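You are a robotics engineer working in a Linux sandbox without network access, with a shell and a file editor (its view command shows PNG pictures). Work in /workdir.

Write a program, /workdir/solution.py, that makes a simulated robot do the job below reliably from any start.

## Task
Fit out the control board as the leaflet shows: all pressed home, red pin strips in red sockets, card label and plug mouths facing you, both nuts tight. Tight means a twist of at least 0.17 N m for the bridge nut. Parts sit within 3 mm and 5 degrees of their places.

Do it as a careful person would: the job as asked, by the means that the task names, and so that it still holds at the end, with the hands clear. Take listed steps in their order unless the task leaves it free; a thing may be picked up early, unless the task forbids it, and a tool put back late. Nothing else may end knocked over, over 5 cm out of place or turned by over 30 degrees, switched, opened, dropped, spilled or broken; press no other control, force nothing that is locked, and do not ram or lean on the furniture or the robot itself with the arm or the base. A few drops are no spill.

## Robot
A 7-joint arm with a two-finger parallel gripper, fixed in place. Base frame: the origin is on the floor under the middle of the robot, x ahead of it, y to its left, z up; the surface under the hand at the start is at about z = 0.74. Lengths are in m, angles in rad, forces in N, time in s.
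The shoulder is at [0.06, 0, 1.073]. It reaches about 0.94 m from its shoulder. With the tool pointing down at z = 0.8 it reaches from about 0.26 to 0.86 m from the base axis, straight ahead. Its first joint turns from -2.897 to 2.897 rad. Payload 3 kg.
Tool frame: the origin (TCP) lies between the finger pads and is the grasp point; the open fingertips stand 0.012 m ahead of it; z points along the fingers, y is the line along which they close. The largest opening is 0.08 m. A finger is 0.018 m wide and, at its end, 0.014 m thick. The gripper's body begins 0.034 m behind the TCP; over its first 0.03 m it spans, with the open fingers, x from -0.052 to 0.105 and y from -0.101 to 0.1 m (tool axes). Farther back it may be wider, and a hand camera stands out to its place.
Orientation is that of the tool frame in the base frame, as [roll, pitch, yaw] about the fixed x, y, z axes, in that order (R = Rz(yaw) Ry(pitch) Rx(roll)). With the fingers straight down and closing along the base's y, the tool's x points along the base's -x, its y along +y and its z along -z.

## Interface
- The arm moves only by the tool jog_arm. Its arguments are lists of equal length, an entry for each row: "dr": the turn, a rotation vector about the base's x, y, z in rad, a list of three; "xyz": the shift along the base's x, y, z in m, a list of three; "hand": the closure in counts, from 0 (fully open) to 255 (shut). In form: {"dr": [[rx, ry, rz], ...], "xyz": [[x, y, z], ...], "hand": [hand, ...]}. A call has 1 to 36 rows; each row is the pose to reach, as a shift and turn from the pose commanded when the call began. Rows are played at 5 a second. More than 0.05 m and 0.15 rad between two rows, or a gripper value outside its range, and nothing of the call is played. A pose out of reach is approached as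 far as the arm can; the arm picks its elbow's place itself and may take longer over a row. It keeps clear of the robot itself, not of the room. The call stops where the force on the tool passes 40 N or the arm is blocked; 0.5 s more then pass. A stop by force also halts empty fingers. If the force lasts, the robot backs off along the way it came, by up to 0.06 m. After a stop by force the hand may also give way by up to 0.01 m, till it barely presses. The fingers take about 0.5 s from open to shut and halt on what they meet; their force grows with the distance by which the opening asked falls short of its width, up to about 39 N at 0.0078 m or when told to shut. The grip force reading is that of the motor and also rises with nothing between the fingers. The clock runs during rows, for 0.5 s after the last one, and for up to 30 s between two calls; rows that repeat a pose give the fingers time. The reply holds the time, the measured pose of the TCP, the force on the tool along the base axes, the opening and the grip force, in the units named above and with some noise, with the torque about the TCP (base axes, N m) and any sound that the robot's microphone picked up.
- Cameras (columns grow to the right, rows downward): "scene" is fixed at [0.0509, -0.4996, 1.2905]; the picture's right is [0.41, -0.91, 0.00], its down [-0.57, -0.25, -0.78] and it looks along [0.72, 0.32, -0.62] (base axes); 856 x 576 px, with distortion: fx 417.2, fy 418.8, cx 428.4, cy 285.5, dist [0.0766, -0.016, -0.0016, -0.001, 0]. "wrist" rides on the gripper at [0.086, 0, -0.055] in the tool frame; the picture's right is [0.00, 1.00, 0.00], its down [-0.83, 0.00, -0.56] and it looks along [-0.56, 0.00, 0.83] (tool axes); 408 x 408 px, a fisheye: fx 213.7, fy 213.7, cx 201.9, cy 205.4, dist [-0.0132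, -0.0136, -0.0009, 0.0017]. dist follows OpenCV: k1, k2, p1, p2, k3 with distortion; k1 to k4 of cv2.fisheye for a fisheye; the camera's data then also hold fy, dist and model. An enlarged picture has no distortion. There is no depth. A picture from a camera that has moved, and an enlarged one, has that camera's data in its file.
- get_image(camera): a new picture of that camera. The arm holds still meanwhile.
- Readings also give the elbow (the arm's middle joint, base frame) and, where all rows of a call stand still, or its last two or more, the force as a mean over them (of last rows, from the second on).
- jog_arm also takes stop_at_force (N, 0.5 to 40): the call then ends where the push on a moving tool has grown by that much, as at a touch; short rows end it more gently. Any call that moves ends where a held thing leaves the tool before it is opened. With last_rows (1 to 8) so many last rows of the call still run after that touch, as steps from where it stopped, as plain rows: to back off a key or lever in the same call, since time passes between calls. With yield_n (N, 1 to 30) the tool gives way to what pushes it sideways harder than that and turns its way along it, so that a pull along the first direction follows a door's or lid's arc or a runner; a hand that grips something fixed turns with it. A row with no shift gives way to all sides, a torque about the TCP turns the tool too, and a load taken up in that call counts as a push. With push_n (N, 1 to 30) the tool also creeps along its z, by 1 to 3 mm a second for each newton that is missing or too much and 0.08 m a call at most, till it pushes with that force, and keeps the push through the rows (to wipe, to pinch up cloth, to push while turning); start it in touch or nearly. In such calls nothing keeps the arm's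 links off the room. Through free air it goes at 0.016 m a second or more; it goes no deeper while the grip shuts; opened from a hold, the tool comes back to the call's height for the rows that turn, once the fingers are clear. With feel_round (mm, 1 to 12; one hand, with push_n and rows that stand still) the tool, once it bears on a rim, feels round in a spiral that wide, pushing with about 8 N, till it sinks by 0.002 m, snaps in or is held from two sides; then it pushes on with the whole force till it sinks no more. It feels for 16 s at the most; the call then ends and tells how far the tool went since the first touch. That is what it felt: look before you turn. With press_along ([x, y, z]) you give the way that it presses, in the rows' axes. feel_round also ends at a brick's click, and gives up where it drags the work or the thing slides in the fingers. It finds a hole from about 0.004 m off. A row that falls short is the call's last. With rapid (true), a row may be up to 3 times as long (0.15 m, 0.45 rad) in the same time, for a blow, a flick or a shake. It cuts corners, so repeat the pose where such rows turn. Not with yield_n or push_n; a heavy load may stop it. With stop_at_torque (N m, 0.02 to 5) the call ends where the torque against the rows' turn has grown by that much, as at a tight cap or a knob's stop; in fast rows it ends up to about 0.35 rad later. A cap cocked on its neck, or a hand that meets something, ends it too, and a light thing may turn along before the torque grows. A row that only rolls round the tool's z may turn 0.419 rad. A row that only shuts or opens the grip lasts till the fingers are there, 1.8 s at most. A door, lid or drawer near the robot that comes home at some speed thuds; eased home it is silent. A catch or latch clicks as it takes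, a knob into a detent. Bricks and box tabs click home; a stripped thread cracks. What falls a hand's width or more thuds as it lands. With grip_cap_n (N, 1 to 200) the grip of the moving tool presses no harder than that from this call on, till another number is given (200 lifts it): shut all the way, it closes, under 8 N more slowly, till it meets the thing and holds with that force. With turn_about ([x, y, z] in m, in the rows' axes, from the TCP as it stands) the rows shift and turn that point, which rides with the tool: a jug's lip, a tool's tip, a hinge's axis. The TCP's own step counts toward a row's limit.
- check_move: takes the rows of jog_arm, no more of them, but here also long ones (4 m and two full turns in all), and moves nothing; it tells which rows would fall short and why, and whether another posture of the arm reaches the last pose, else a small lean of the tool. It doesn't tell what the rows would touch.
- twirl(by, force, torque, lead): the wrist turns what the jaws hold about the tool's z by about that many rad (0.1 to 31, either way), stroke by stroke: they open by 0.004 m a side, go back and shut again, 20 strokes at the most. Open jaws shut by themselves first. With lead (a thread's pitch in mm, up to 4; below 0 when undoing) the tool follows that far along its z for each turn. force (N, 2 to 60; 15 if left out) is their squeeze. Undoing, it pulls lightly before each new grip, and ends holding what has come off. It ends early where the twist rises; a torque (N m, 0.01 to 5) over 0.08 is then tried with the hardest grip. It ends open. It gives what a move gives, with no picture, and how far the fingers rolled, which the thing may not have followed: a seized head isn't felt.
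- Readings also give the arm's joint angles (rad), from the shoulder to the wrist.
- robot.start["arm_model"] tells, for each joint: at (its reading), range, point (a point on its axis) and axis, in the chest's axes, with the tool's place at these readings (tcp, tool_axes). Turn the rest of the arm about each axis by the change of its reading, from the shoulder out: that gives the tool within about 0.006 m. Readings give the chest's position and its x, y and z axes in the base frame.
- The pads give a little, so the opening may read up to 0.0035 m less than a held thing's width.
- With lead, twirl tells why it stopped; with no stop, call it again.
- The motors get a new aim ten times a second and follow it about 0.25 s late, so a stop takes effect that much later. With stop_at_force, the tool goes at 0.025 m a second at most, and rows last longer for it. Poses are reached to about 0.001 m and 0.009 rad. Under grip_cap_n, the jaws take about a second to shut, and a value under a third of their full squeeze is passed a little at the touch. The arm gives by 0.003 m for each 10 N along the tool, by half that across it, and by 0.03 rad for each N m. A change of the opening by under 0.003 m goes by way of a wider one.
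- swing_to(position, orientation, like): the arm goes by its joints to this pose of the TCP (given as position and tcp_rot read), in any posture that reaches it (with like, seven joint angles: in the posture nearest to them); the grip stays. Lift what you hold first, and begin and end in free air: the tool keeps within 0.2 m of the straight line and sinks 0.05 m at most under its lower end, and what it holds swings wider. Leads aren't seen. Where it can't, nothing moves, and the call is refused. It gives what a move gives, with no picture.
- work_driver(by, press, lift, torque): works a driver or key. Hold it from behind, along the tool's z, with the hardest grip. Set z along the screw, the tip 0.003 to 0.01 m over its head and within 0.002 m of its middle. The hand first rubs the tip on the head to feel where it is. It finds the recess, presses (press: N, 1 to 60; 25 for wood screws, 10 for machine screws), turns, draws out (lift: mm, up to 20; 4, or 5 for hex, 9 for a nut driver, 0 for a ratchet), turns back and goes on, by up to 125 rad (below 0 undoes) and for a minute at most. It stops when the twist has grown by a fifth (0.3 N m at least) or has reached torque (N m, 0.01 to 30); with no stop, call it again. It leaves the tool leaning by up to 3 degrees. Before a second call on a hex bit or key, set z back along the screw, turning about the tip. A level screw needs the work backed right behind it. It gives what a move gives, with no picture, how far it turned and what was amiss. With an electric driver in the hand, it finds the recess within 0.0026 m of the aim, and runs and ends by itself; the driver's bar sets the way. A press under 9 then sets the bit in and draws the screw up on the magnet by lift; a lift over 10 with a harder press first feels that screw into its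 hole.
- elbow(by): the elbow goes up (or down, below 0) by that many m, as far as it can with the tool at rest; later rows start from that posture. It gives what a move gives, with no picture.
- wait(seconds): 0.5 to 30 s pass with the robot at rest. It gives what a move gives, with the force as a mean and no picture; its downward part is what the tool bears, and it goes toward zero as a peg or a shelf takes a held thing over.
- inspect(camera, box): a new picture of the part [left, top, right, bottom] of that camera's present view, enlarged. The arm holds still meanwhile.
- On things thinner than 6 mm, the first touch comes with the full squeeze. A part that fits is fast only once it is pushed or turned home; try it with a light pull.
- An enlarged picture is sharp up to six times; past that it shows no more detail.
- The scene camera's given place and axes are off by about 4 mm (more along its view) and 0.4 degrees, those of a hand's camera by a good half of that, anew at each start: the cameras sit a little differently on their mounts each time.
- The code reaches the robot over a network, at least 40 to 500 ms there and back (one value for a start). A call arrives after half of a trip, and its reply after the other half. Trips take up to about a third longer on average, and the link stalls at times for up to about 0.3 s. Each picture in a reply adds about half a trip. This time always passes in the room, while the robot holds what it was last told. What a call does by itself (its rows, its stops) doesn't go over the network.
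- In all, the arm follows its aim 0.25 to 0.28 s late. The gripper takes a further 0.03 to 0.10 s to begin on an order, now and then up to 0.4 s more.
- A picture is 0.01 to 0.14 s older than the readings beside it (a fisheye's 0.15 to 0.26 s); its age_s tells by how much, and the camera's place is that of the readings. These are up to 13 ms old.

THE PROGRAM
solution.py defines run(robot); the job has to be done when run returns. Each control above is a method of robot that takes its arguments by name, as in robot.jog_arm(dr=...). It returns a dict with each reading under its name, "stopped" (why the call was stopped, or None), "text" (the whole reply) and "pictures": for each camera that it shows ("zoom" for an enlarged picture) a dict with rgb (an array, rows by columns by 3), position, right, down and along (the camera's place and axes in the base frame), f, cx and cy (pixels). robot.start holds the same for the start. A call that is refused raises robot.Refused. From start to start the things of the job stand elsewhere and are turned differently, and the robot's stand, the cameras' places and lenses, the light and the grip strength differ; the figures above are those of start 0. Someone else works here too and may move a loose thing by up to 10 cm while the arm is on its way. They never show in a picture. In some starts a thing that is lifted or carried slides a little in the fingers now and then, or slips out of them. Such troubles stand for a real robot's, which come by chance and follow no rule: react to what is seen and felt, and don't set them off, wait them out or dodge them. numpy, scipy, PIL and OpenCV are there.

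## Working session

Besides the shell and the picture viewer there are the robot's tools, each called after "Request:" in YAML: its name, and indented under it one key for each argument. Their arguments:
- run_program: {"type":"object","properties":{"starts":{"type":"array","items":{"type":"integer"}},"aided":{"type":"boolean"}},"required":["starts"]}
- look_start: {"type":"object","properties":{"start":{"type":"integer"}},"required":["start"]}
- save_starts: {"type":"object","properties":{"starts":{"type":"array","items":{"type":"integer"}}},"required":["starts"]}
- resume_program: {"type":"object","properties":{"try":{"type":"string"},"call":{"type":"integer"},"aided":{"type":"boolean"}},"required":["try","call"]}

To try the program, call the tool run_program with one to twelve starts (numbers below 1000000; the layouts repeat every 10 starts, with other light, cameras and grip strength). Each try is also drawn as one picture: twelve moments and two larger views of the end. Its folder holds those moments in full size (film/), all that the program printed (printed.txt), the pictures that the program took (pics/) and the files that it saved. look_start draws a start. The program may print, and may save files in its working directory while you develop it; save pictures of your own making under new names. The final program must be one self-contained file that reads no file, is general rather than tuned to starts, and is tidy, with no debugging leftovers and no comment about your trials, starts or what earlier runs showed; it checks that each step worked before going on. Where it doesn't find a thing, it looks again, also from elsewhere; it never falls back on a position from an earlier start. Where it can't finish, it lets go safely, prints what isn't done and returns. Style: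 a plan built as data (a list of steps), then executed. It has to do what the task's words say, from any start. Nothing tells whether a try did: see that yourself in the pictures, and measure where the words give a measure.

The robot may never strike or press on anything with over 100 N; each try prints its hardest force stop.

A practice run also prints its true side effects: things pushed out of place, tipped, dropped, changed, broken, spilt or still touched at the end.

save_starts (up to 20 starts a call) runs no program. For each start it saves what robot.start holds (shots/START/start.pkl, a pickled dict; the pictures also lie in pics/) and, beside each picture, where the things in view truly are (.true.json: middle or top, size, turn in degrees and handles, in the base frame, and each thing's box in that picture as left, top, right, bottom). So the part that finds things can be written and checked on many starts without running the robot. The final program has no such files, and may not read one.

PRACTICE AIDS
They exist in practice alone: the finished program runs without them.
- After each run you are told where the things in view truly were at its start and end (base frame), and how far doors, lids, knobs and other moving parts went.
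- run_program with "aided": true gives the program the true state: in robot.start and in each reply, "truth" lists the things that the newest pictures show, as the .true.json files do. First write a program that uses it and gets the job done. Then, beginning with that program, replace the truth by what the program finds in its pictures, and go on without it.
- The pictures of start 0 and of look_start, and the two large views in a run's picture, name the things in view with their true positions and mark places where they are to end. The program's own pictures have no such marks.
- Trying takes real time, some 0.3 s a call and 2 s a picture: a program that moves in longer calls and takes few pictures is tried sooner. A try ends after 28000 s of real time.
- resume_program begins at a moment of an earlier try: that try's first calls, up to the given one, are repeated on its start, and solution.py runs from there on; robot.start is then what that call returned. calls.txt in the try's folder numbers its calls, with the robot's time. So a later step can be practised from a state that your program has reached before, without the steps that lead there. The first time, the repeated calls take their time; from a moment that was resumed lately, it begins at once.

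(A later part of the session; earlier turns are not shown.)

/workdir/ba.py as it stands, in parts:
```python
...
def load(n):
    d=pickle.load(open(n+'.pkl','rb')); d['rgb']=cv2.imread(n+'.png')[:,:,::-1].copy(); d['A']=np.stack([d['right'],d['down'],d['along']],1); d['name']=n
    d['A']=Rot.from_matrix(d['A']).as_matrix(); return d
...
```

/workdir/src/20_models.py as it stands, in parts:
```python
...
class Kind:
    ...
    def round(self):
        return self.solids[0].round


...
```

Request:
run_program:
  starts: [121,122,123,124,126,127,128,129]

```text
start 121: the program ran to its end; ended at 2275 s after 938 calls; force stops 1, the hardest at 40 N; side effects: none; picture: runs/037_start121/film.png
truly, at the start (base frame, m): control board middle [0.646, 0.061, 0.77], turned -92.0 degrees; fan bridge middle [0.581, 0.333, 0.761], turned -90.0 degrees; blue stepper driver middle [0.829, 0.296, 0.751], turned 89.0 degrees; blue stepper driver middle [0.768, -0.011, 0.751], turned -17.0 degrees; blue stepper driver middle [0.531, 0.112, 0.751], turned -144.0 degrees; blue stepper driver middle [0.395, 0.245, 0.751], turned 150.0 degrees; gold stepper driver middle [0.754, 0.471, 0.751], turned -13.0 degrees; gold stepper driver middle [0.507, 0.424, 0.75], turned -161.0 degrees; red fuse middle [0.476, -0.273, 0.742], turned -118.0 degrees; blue fuse middle [0.708, -0.241, 0.746], turned -67.0 degrees; yellow fuse middle [0.542, -0.14, 0.746], turned 93.0 degrees; terminal plug middle [0.472, 0.083, 0.751], turned -174.0 degrees; terminal plug middle [0.479, -0.008, 0.751], turned 103.0 degrees; terminal plug middle [0.77, -0.074, 0.751], turned 33.0 degrees; plug-in relay middle [0.79, -0.309, 0.755], turned -64.0 degrees; radio module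 middle [0.732, -0.42, 0.748], turned -138.0 degrees
truly, at the end (base frame, m): control board middle [0.646, 0.06, 0.77], turned -92.0 degrees; fan bridge middle [0.687, 0.059, 0.79], turned 88.0 degrees; blue stepper driver middle [0.686, 0.043, 0.765], turned -92.0 degrees; blue stepper driver middle [0.688, 0.103, 0.765], turned -92.0 degrees; blue stepper driver middle [0.687, 0.073, 0.765], turned -92.0 degrees; gold stepper driver middle [0.685, 0.013, 0.765], turned -92.0 degrees; gold stepper driver middle [0.683, -0.017, 0.765], turned -92.0 degrees; red fuse middle [0.646, 0.15, 0.764], turned 88.0 degrees; blue fuse middle [0.645, 0.116, 0.764], turned 88.0 degrees; yellow fuse middle [0.643, 0.082, 0.764], turned 88.0 degrees; terminal plug middle [0.603, 0.118, 0.764], turned -92.0 degrees; terminal plug middle [0.604, 0.152, 0.764], turned -92.0 degrees; terminal plug middle [0.601, 0.084, 0.764], turned -92.0 degrees; plug-in relay middle [0.602, 0.046, 0.768], turned -92.0 degrees; radio module middle [0.602, 0.007, 0.763], turned -92.0 degrees; memory card middle [0.641, -0.028, 0.768], turned -92.0 degrees
The board is fitted out.
377 MB 2275 s 68 cpu 185 pics

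start 122: the program ran to its end; ended at 2536 s after 1186 calls; force stops 1, the hardest at 40 N; side effects: none; picture: runs/037_start122/film.png
truly, at the start (base frame, m): control board middle [0.648, 0.103, 0.77], turned -95.0 degrees; fan bridge middle [0.5, 0.123, 0.747], turned 84.0 degrees; blue stepper driver middle [0.736, 0.571, 0.751], turned 19.0 degrees; blue stepper driver middle [0.634, 0.527, 0.751], turned 41.0 degrees; blue stepper driver middle [0.736, 0.528, 0.747], turned 179.0 degrees; blue stepper driver middle [0.754, 0.358, 0.755], turned -133.0 degrees; gold stepper driver middle [0.473, 0.296, 0.751], turned 103.0 degrees; gold stepper driver middle [0.667, 0.432, 0.755], turned 131.0 degrees; red fuse middle [0.401, -0.138, 0.742], turned 145.0 degrees; blue fuse middle [0.771, -0.029, 0.742], turned -139.0 degrees; yellow fuse middle [0.553, -0.283, 0.746], turned 146.0 degrees; terminal plug middle [0.674, -0.127, 0.755], turned 44.0 degrees; terminal plug middle [0.82, -0.204, 0.751], turned 180.0 degrees; terminal plug middle [0.776, 0.038, 0.751], turned 35.0 degrees; plug-in relay middle [0.638, -0.38, 0.755], turned -113.0 degrees; radio module middle [0.543, -0.145, 0.752], turned 117.0 degrees
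truly, at the end (base frame, m): control board middle [0.648, 0.103, 0.77], turned -95.0 degrees; fan bridge middle [0.688, 0.099, 0.79], turned 85.0 degrees; red fuse middle [0.651, 0.193, 0.764], turned 85.0 degrees; blue fuse middle [0.649, 0.159, 0.764], turned 85.0 degrees; yellow fuse middle [0.646, 0.125, 0.764], turned 85.0 degrees; terminal plug middle [0.61, 0.196, 0.765], turned -95.0 degrees; terminal plug middle [0.607, 0.162, 0.765], turned -94.0 degrees; terminal plug middle [0.604, 0.129, 0.764], turned -95.0 degrees; plug-in relay middle [0.603, 0.09, 0.768], turned -95.0 degrees; radio module middle [0.601, 0.051, 0.762], turned -95.0 degrees; memory card middle [0.639, 0.015, 0.768], turned -95.0 degrees; memory stick middle [0.594, 0.013, 0.772], turned -95.0 degrees; bridge nut middle [0.679, -0.006, 0.793], turned 166.0 degrees; bridge nut middle [0.697, 0.205, 0.793], turned -97.0 degrees; control board leaflet middle [0.922, 0.09, 0.873], turned -90.0 degrees; control board parts tray middle [0.648, 0.387, 0.747], turned -90.0 degrees
blue driver: the blue driver isn't where it was
relay: stopped in row 7: the held thing left the tool; the commanded pose is now the measured one
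nut: stopped in row 7: the held thing left the tool; the commanded pose is now the measured one
The board is fitted out.
408 MB 2535 s 73 cpu 297 pics

start 123: the program ran to its end; ended at 2294 s after 1031 calls; force stops 0; side effects: none; picture: runs/037_start123/film.png
truly, at the start (base frame, m): control board middle [0.669, -0.002, 0.77], turned -86.0 degrees; fan bridge middle [0.518, 0.321, 0.758], turned -28.0 degrees; blue stepper driver middle [0.555, 0.147, 0.751], turned 0.0 degrees; blue stepper driver middle [0.737, 0.302, 0.758], turned -132.0 degrees; blue stepper driver middle [0.784, 0.09, 0.751], turned -14.0 degrees; blue stepper driver middle [0.675, 0.459, 0.751], turned 69.0 degrees; gold stepper driver middle [0.555, -0.01, 0.751], turned -131.0 degrees; gold stepper driver middle [0.558, 0.107, 0.751], turned 117.0 degrees; red fuse middle [0.624, -0.207, 0.746], turned 70.0 degrees; blue fuse middle [0.451, -0.243, 0.742], turned 139.0 degrees; yellow fuse middle [0.822, -0.304, 0.742], turned -47.0 degrees; terminal plug middle [0.768, -0.228, 0.755], turned -75.0 degrees; terminal plug middle [0.504, -0.305, 0.751], turned -27.0 degrees; terminal plug middle [0.622, -0.249, 0.755], turned 33.0 degrees; plug-in relay middle [0.404, -0.327, 0.755], turned -146.0 degrees; radio module middle [0.633, -0.475, 0.748], turned 4.0 degrees
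truly, at the end (base frame, m): control board middle [0.671, -0.003, 0.77], turned -86.0 degrees; fan bridge middle [0.711, 0.0, 0.79], turned 94.0 degrees; gold stepper driver middle [0.716, -0.075, 0.765], turned -86.0 degrees; red fuse middle [0.661, 0.086, 0.764], turned 94.0 degrees; blue fuse middle [0.663, 0.053, 0.764], turned 94.0 degrees; yellow fuse middle [0.666, 0.019, 0.764], turned 94.0 degrees; terminal plug middle [0.624, 0.016, 0.764], turned -86.0 degrees; terminal plug middle [0.621, 0.05, 0.764], turned -86.0 degrees; terminal plug middle [0.619, 0.084, 0.764], turned -87.0 degrees; plug-in relay middle [0.628, -0.022, 0.768], turned -86.0 degrees; radio module middle [0.633, -0.061, 0.763], turned -86.0 degrees; memory card middle [0.675, -0.091, 0.768], turned -86.0 degrees; memory stick middle [0.631, -0.1, 0.772], turned -86.0 degrees; bridge nut middle [0.704, 0.106, 0.793], turned -98.0 degrees; bridge nut middle [0.718, -0.106, 0.793], turned 122.0 degrees; control board fittings tray middle [0.652, -0.287, 0.748], turned -90.0 degrees
blue driver: it is caught in its tray
blue driver: the arm fell short
The board is fitted out.
411 MB 2294 s 60 cpu 244 pics

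start 124: the program ran to its end; ended at 2329 s after 1066 calls; force stops 1, the hardest at 40 N; side effects: none; picture: runs/037_start124/film.png
truly, at the start (base frame, m): control board middle [0.684, 0.05, 0.77], turned -90.0 degrees; fan bridge middle [0.546, 0.304, 0.76], turned -87.0 degrees; blue stepper driver middle [0.735, 0.231, 0.755], turned 53.0 degrees; blue stepper driver middle [0.867, 0.355, 0.751], turned 33.0 degrees; blue stepper driver middle [0.82, 0.323, 0.751], turned -42.0 degrees; blue stepper driver middle [0.703, 0.535, 0.751], turned 61.0 degrees; gold stepper driver middle [0.536, 0.11, 0.751], turned 139.0 degrees; gold stepper driver middle [0.687, 0.296, 0.755], turned -143.0 degrees; red fuse middle [0.731, -0.09, 0.742], turned 96.0 degrees; blue fuse middle [0.505, 0.011, 0.742], turned -122.0 degrees; yellow fuse middle [0.546, -0.055, 0.742], turned -34.0 degrees; terminal plug middle [0.438, -0.015, 0.751], turned 130.0 degrees; terminal plug middle [0.617, -0.143, 0.75], turned -92.0 degrees; terminal plug middle [0.678, -0.144, 0.755], turned -120.0 degrees; plug-in relay middle [0.648, -0.409, 0.748], turned -178.0 degrees; radio module middle [0.478, -0.39, 0.748], turned -71.0 degrees
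truly, at the end (base frame, m): control board middle [0.685, 0.05, 0.77], turned -90.0 degrees; fan bridge middle [0.724, 0.051, 0.79], turned 90.0 degrees; blue stepper driver middle [0.724, 0.095, 0.765], turned -90.0 degrees; gold stepper driver middle [0.725, 0.005, 0.765], turned -90.0 degrees; red fuse middle [0.68, 0.14, 0.764], turned 90.0 degrees; blue fuse middle [0.68, 0.106, 0.764], turned 90.0 degrees; yellow fuse middle [0.68, 0.072, 0.764], turned 90.0 degrees; terminal plug middle [0.638, 0.14, 0.764], turned -90.0 degrees; terminal plug middle [0.638, 0.071, 0.764], turned -90.0 degrees; terminal plug middle [0.638, 0.106, 0.764], turned -90.0 degrees; plug-in relay middle [0.641, 0.033, 0.768], turned 90.0 degrees; radio module middle [0.643, -0.006, 0.762], turned -90.0 degrees; memory card middle [0.683, -0.039, 0.768], turned -90.0 degrees; memory stick middle [0.639, -0.044, 0.772], turned 90.0 degrees; bridge nut middle [0.724, 0.156, 0.793], turned 136.0 degrees; bridge nut middle [0.725, -0.056, 0.793], turned -83.0 degrees
blue driver: the blue driver isn't where it was
The board is fitted out.
408 MB 2329 s 68 cpu 241 pics

start 126: the program ran to its end; ended at 2317 s after 1027 calls; force stops 0; side effects: none; picture: runs/037_start126/film.png
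truly, at the start (base frame, m): control board middle [0.519, -0.033, 0.77], turned 4.0 degrees; fan bridge middle [0.506, 0.216, 0.754], turned -89.0 degrees; blue stepper driver middle [0.83, 0.312, 0.751], turned 131.0 degrees; blue stepper driver middle [0.742, -0.007, 0.751], turned 14.0 degrees; blue stepper driver middle [0.749, 0.114, 0.751], turned -155.0 degrees; blue stepper driver middle [0.718, 0.166, 0.757], turned -22.0 degrees; gold stepper driver middle [0.594, 0.234, 0.755], turned -134.0 degrees; gold stepper driver middle [0.622, 0.375, 0.755], turned -173.0 degrees; red fuse middle [0.719, 0.051, 0.742], turned 98.0 degrees; blue fuse middle [0.767, -0.245, 0.742], turned -173.0 degrees; yellow fuse middle [0.718, -0.147, 0.742], turned -94.0 degrees; terminal plug middle [0.523, -0.38, 0.755], turned -57.0 degrees; terminal plug middle [0.659, 0.08, 0.751], turned -112.0 degrees; terminal plug middle [0.667, -0.307, 0.755], turned 176.0 degrees; plug-in relay middle [0.64, 0.125, 0.755], turned -41.0 degrees; radio module middle [0.512, -0.235, 0.753], turned 104.0 degrees
truly, at the end (base frame, m): control board middle [0.52, -0.035, 0.77], turned 4.0 degrees; fan bridge middle [0.517, 0.005, 0.79], turned -176.0 degrees; red fuse middle [0.431, -0.045, 0.764], turned -176.0 degrees; blue fuse middle [0.465, -0.043, 0.764], turned -176.0 degrees; yellow fuse middle [0.499, -0.041, 0.764], turned 4.0 degrees; terminal plug middle [0.502, -0.083, 0.764], turned 4.0 degrees; terminal plug middle [0.468, -0.085, 0.764], turned 4.0 degrees; terminal plug middle [0.434, -0.087, 0.764], turned 4.0 degrees; plug-in relay middle [0.539, -0.078, 0.768], turned 4.0 degrees; radio module middle [0.578, -0.074, 0.763], turned 4.0 degrees; memory card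 middle [0.608, -0.032, 0.768], turned 3.0 degrees; memory stick middle [0.617, -0.075, 0.772], turned -176.0 degrees; bridge nut middle [0.623, 0.012, 0.793], turned 125.0 degrees; bridge nut middle [0.412, -0.002, 0.793], turned 93.0 degrees; control board parts tray middle [0.646, 0.289, 0.747], turned -90.0 degrees; control board leaflet middle [0.906, 0.014, 0.873], turned -89.0 degrees
nut: stopped in row 2: the held thing left the tool; the commanded pose is now the measured one
The board is fitted out.
405 MB 2316 s 68 cpu 234 pics

start 127: the program ran to its end; ended at 2136 s after 1040 calls; force stops 0; side effects: none; picture: runs/037_start127/film.png
truly, at the start (base frame, m): control board middle [0.578, 0.009, 0.77], turned -166.0 degrees; fan bridge middle [0.543, 0.258, 0.76], turned -61.0 degrees; blue stepper driver middle [0.789, 0.334, 0.751], turned 133.0 degrees; blue stepper driver middle [0.722, 0.472, 0.751], turned 33.0 degrees; blue stepper driver middle [0.747, 0.144, 0.751], turned -115.0 degrees; blue stepper driver middle [0.705, 0.373, 0.755], turned 49.0 degrees; gold stepper driver middle [0.609, 0.393, 0.755], turned 2.0 degrees; gold stepper driver middle [0.786, 0.114, 0.751], turned -87.0 degrees; red fuse middle [0.686, -0.184, 0.746], turned -180.0 degrees; blue fuse middle [0.642, -0.353, 0.746], turned -40.0 degrees; yellow fuse middle [0.627, -0.178, 0.746], turned 69.0 degrees; terminal plug middle [0.69, -0.219, 0.755], turned -59.0 degrees; terminal plug middle [0.766, -0.286, 0.755], turned -118.0 degrees; terminal plug middle [0.664, -0.145, 0.751], turned 156.0 degrees; plug-in relay middle [0.684, -0.494, 0.755], turned -116.0 degrees; radio module middle [0.545, -0.178, 0.752], turned -164.0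 degrees
truly, at the end (base frame, m): control board middle [0.576, 0.008, 0.77], turned -165.0 degrees; fan bridge middle [0.586, -0.031, 0.79], turned -165.0 degrees; gold stepper driver middle [0.514, -0.05, 0.765], turned -165.0 degrees; red fuse middle [0.662, 0.035, 0.764], turned 15.0 degrees; blue fuse middle [0.629, 0.026, 0.764], turned 15.0 degrees; yellow fuse middle [0.597, 0.018, 0.764], turned 15.0 degrees; terminal plug middle [0.651, 0.076, 0.764], turned -165.0 degrees; terminal plug middle [0.586, 0.058, 0.764], turned -165.0 degrees; terminal plug middle [0.619, 0.067, 0.764], turned -165.0 degrees; plug-in relay middle [0.549, 0.046, 0.768], turned 15.0 degrees; radio module middle [0.512, 0.034, 0.763], turned -165.0 degrees; memory card middle [0.491, -0.013, 0.768], turned -165.0 degrees; memory stick middle [0.474, 0.028, 0.772], turned -165.0 degrees; bridge nut middle [0.484, -0.058, 0.793], turned 158.0 degrees; bridge nut middle [0.689, -0.003, 0.793], turned 166.0 degrees; control board fittings tray middle [0.651, -0.287, 0.748], turned -90.0 degrees
radio module: stopped in row 8: the held thing left the tool; the commanded pose is now the measured one
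The board is fitted out.
402 MB 2135 s 62 cpu 257 pics

start 128: the program ran to its end; ended at 2217 s after 1044 calls; force stops 0; side effects: none; picture: runs/037_start128/film.png
truly, at the start (base frame, m): control board middle [0.633, 0.094, 0.77], turned -86.0 degrees; fan bridge middle [0.537, 0.381, 0.759], turned -119.0 degrees; blue stepper driver middle [0.747, 0.345, 0.755], turned 68.0 degrees; blue stepper driver middle [0.44, 0.14, 0.751], turned 72.0 degrees; blue stepper driver middle [0.758, 0.147, 0.751], turned 72.0 degrees; blue stepper driver middle [0.765, 0.304, 0.755], turned 114.0 degrees; gold stepper driver middle [0.66, 0.277, 0.755], turned -19.0 degrees; gold stepper driver middle [0.462, 0.235, 0.751], turned 109.0 degrees; red fuse middle [0.551, -0.295, 0.746], turned 98.0 degrees; blue fuse middle [0.703, -0.111, 0.746], turned -119.0 degrees; terminal plug middle [0.457, -0.095, 0.751], turned -42.0 degrees; terminal plug middle [0.873, -0.229, 0.751], turned 42.0 degrees; terminal plug middle [0.707, -0.357, 0.751], turned 95.0 degrees; plug-in relay middle [0.8, -0.179, 0.755], turned -114.0 degrees; radio module middle [0.41, -0.073, 0.748], turned 152.0 degrees; memory card middle [0.582, -0.217, 0.76], turned -90.0 degrees
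truly, at the end (base frame, m): control board middle [0.632, 0.093, 0.77], turned -86.0 degrees; fan bridge middle [0.672, 0.095, 0.79], turned 94.0 degrees; red fuse middle [0.621, 0.183, 0.764], turned 94.0 degrees; blue fuse middle [0.624, 0.148, 0.764], turned 94.0 degrees; yellow fuse middle [0.626, 0.115, 0.764], turned 94.0 degrees; terminal plug middle [0.582, 0.145, 0.764], turned -86.0 degrees; terminal plug middle [0.584, 0.111, 0.764], turned -86.0 degrees; terminal plug middle [0.579, 0.179, 0.764], turned -86.0 degrees; plug-in relay middle [0.589, 0.073, 0.768], turned 94.0 degrees; radio module middle [0.594, 0.035, 0.763], turned -86.0 degrees; memory card middle [0.636, 0.004, 0.768], turned -86.0 degrees; memory stick middle [0.593, -0.005, 0.772], turned -86.0 degrees; bridge nut middle [0.679, -0.01, 0.793], turned 75.0 degrees; bridge nut middle [0.664, 0.201, 0.793], turned -38.0 degrees; control board fittings tray middle [0.651, -0.187, 0.748], turned -90.0 degrees; control board leaflet middle [0.908, 0.098, 0.873], turned -90.0 degrees
red fuse: the board isn't where it was
The board is fitted out.
382 MB 2216 s 60 cpu 242 pics

start 129: the program ran to its end; ended at 2535 s after 1033 calls; force stops 0; side effects: none; picture: runs/037_start129/film.png
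truly, at the start (base frame, m): control board middle [0.661, 0.048, 0.77], turned -90.0 degrees; fan bridge middle [0.469, 0.402, 0.747], turned -98.0 degrees; blue stepper driver middle [0.728, 0.435, 0.755], turned -22.0 degrees; blue stepper driver middle [0.568, 0.356, 0.755], turned 66.0 degrees; blue stepper driver middle [0.66, 0.345, 0.755], turned 91.0 degrees; blue stepper driver middle [0.716, 0.393, 0.755], turned 77.0 degrees; gold stepper driver middle [0.655, 0.383, 0.755], turned 97.0 degrees; gold stepper driver middle [0.495, 0.087, 0.751], turned 136.0 degrees; red fuse middle [0.865, -0.275, 0.742], turned 24.0 degrees; blue fuse middle [0.536, -0.29, 0.75], turned 91.0 degrees; yellow fuse middle [0.694, -0.277, 0.746], turned -83.0 degrees; terminal plug middle [0.618, -0.138, 0.755], turned -69.0 degrees; terminal plug middle [0.559, 0.054, 0.751], turned 92.0 degrees; terminal plug middle [0.771, -0.076, 0.751], turned 61.0 degrees; plug-in relay middle [0.508, -0.131, 0.755], turned 153.0 degrees; radio module middle [0.745, -0.388, 0.75], turned -4.0 degrees
truly, at the end (base frame, m): control board middle [0.662, 0.047, 0.77], turned -90.0 degrees; fan bridge middle [0.703, 0.048, 0.79], turned 90.0 degrees; blue stepper driver middle [0.702, 0.123, 0.765], turned -90.0 degrees; blue stepper driver middle [0.702, 0.092, 0.765], turned -90.0 degrees; blue stepper driver middle [0.702, 0.062, 0.765], turned -90.0 degrees; blue stepper driver middle [0.702, 0.032, 0.765], turned -90.0 degrees; gold stepper driver middle [0.702, 0.003, 0.765], turned -90.0 degrees; gold stepper driver middle [0.703, -0.027, 0.765], turned -90.0 degrees; red fuse middle [0.658, 0.138, 0.764], turned -90.0 degrees; blue fuse middle [0.658, 0.103, 0.764],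 turned 90.0 degrees; yellow fuse middle [0.658, 0.069, 0.764], turned 90.0 degrees; terminal plug middle [0.616, 0.137, 0.764], turned -90.0 degrees; terminal plug middle [0.616, 0.069, 0.764], turned -89.0 degrees; terminal plug middle [0.616, 0.103, 0.764], turned -90.0 degrees; plug-in relay middle [0.618, 0.031, 0.768], turned -90.0 degrees; radio module middle [0.62, -0.008, 0.763], turned -90.0 degrees
The board is fitted out.
390 MB 2534 s 84 cpu 211 pics
```

```bash
cd /workdir; ls runs/037_start121 runs/037_start121/film | head -50 | tr '\n' ' '; ls runs/037_start121/pics | tail -5; for s in 121 122 124; do echo == $s; grep -n -B4 -A2 "! .*40 N" runs/037_start$s/log.txt | grep -v "travel\|swing\|TROUBLE in" | cut -c1-200; done; grep -h "FITTED.*False\|top False\|fast? True\|BUG\|MOVE NONE" runs/037*/log.txt | cut -c1-170; grep -n -B14 -A3 "STEP TROUBLE the arm fell" runs/037_start123/log.txt | grep -v "travel\|swing" | cut -c1-200
```

```text
runs/037_start121: calls.pkl calls.txt film film.png log.txt pics printed.txt solution.py views.pkl views1.pkl worlds.pkl  runs/037_start121/film: 00_0s.png 01_47s.png 02_123s.png 03_194s.png 04_313s.png 05_493s.png 06_766s.png 07_947s.png 08_1170s.png 09_1443s.png 10_1974s.png 11_2275s.png 975_zoom.png
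981_zoom.json
981_zoom.png
989_zoom.json
989_zoom.png
== 121
7-  49.7   1.1 p24 swept 1
8:  61.8   5.5 p24    ! jog_arm  stopped in row 15: the force on the tool passed its limit at 40 N (the readings are from after the stop); the commanded pose is no [-0.4, 0.2, 0.6]
== 122
6-  43.9   1.1 p24 swept 1
9:  62.2   5.5 p24    ! jog_arm  stopped in row 14: the force on the tool passed its limit at 40 N (the readings are from after the stop); the commanded pose is no [0.1, 0.3, 1.0]
10- 117.1   7.0 p38 calibrated [ 4.  -1.9  1.6  1.3  3.2 -3.5  1.2] (648.0 102.6 -0.2|-0.0 -0.0 -94.7)
== 124
7-  43.1   1.1 p24 swept 1
8:  54.6   6.0 p24    ! jog_arm  stopped in row 16: the force on the tool passed its limit at 40 N (the readings are from after the stop); the commanded pose is no [-1.1, -0.5, 1.9]
111- 504.3  28.2 p121  top True
112- 504.3  28.3 p122 FITTED blue driver True s165 e0.96 c0.81 l248 dinf [-14.9 40.4 14.8|0.4 -0.2 0.0] tight s164 e0.96 c0.81 l246 dinf no truth
113- 504.3  28.3 p122 === STEP 3 blue driver
114- 504.3  28.3 p122 MOVE table blue driver (739.0 299.9 6.9|2.1 0.1 -133.3) -> [420.  70.] [y y-133 p51>y0 p51 a50 w15.3 o23.7 c0.0]
117- 514.8  28.4 p123  over s164 e0.83 c0.82 l333 dinf [-0.22  0.06  0.  ] no truth
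118- 520.3  28.4 p123   off 1.0 -> 1.0 [0.2 0.2 0.1]
119- 534.8  28.5 p123  weight 2.03
120- 538.6  28.5 p123  CAUGHT
121- 541.9  28.5 p123    ! jog_arm  stopped in row 7: the force on the tool changed by as much as was asked; the commanded pose now lies on the row's line, as far alo [0.1, -0.3, 0.2]
122- 545.4  28.5 p123   off -0.8 -> 0.3 [ 0.2 -0.1  0.3]
123- 554.5  28.5 p123 TROUBLE in comes_alone the arm fell short s164 e0.83 c0.82 l333 dinf
124- 554.5  28.5 p123 TROUBLE in take the arm fell short s164 e0.83 c0.82 l333 dinf
125: 554.5  28.5 p123 STEP TROUBLE the arm fell short
126- 558.4  28.5 p123  fast? False
128- 569.1  28.5 p123    ! jog_arm  stopped in row 12: the force on the tool changed by as much as was asked; the commanded pose now lies on the row's line, as far al [-0.7, -0.5, 0.6]
```

```bash
cd /workdir; cat > /tmp/sp.py <<'E'
import sys, pickle, numpy as np, glob
from scipy.spatial.transform import Rotation
def pickles(f):
    out=[]
    with open(f,'rb') as h:
        while True:
            try: out.append(pickle.load(h))
            except Exception: return out
for d in sorted(glob.glob('/workdir/runs/0[23]*')):
    try: C=pickles(d+'/calls.pkl')
    except Exception: continue
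    for i,c in enumerate(C):
        n,k=c['call']
        if n=='jog_arm' and c.get('stopped') and 'stop_at_force' in k and k['xyz'][1][2]<0:
            R=Rotation.from_euler('xyz',c['tcp_rot']).as_matrix(); tilt=np.degrees(np.arccos(-R[2,2])); z=c['position'][2]*1000-740
            low=z-12.3*np.cos(np.radians(tilt))-9*abs(R[2,0])
            if low<5.5 and (c['gripper_force']<5 or c['opening']<0.0005): print(d[-12:],'t%.0f'%c['clock'],'tilt %.0f'%tilt,'low %.1f'%low,'o%.0f'%(c['opening']*1000),'v%.1f'%(-k['xyz'][1][2]*1000/k['xyz'][0]),'SPIKE' if '40 N' in c['stopped'] else 'ok')
E
python /tmp/sp.py > /tmp/sp.txt; awk '{k=($4>5?"tilted":"flat") " " ($7=="o0"?"shut":"open") " " $NF; n[k]++} END{for(k in n) print k,n[k]}' /tmp/sp.txt; awk '$4>5' /tmp/sp.txt | head -30; python - <<'E'
import pickle,glob
def pickles(f):
    out=[]
    with open(f,'rb') as h:
        while True:
            try: out.append(pickle.load(h))
            except Exception: return out
print([round(pickles(d+'/worlds.pkl')[0]['level']*1000-740,2) for d in sorted(glob.glob('/workdir/runs/03[567]*'))])
E
```

```text
tilted open ok 4
flat shut ok 35
flat shut SPIKE 5
flat open ok 13
flat open SPIKE 3
/031_start26 t618 tilt 44 low -0.0 o23 v2.3 ok
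/031_start29 t906 tilt 33 low -0.0 o29 v2.1 ok
035_start103 t750 tilt 7 low -0.1 o25 v2.1 ok
035_start104 t1377 tilt 51 low -0.1 o29 v2.1 ok
[np.float64(0.0), np.float64(-0.1), np.float64(-0.2), np.float64(-0.2), np.float64(0.1), np.float64(0.2), np.float64(0.0), np.float64(-0.1), np.float64(-0.1), np.float64(0.1), np.float64(0.0), np.float64(0.1), np.float64(0.1), np.float64(0.1), np.float64(0.0), np.float64(-0.1), np.float64(0.1), np.float64(-0.2), np.float64(-0.1), np.float64(0.1), np.float64(-0.1), np.float64(0.1), np.float64(-0.1), np.float64(-0.1)]
```

```bash
cd /workdir; ls; wc -l src/*; cat mk.sh
```

```text
ba.py
ba7.py
cal0.npy
cal0f.npy
dev.py
dims.py
err0.npy
err0b.npy
exp1.py
exp2.py
exp2b.py
exp2c.py
fitparts.py
hooks.py
kin.py
lib0.py
meas.py
mk.sh
mock.py
mon.sh
mont.py
off.py
old
pics
runs
shots
solution.py
src
start0
t_a.py
t_arm.py
t_b.py
t_c.py
t_jam.py
t_survey.py
t_touch.py
tools
truth.pkl
   272 src/10_geometry.py
   188 src/20_models.py
   423 src/30_view.py
   178 src/40_survey.py
   192 src/45_world.py
   279 src/50_arm.py
   276 src/55_look.py
   370 src/60_plan.py
   288 src/70_hands.py
   162 src/90_job.py
  2628 total
#!/bin/bash
cd /workdir && cat src/[0-9]*.py dev.py hooks.py "$@" > solution.py && python -c "import solution" && echo built
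```

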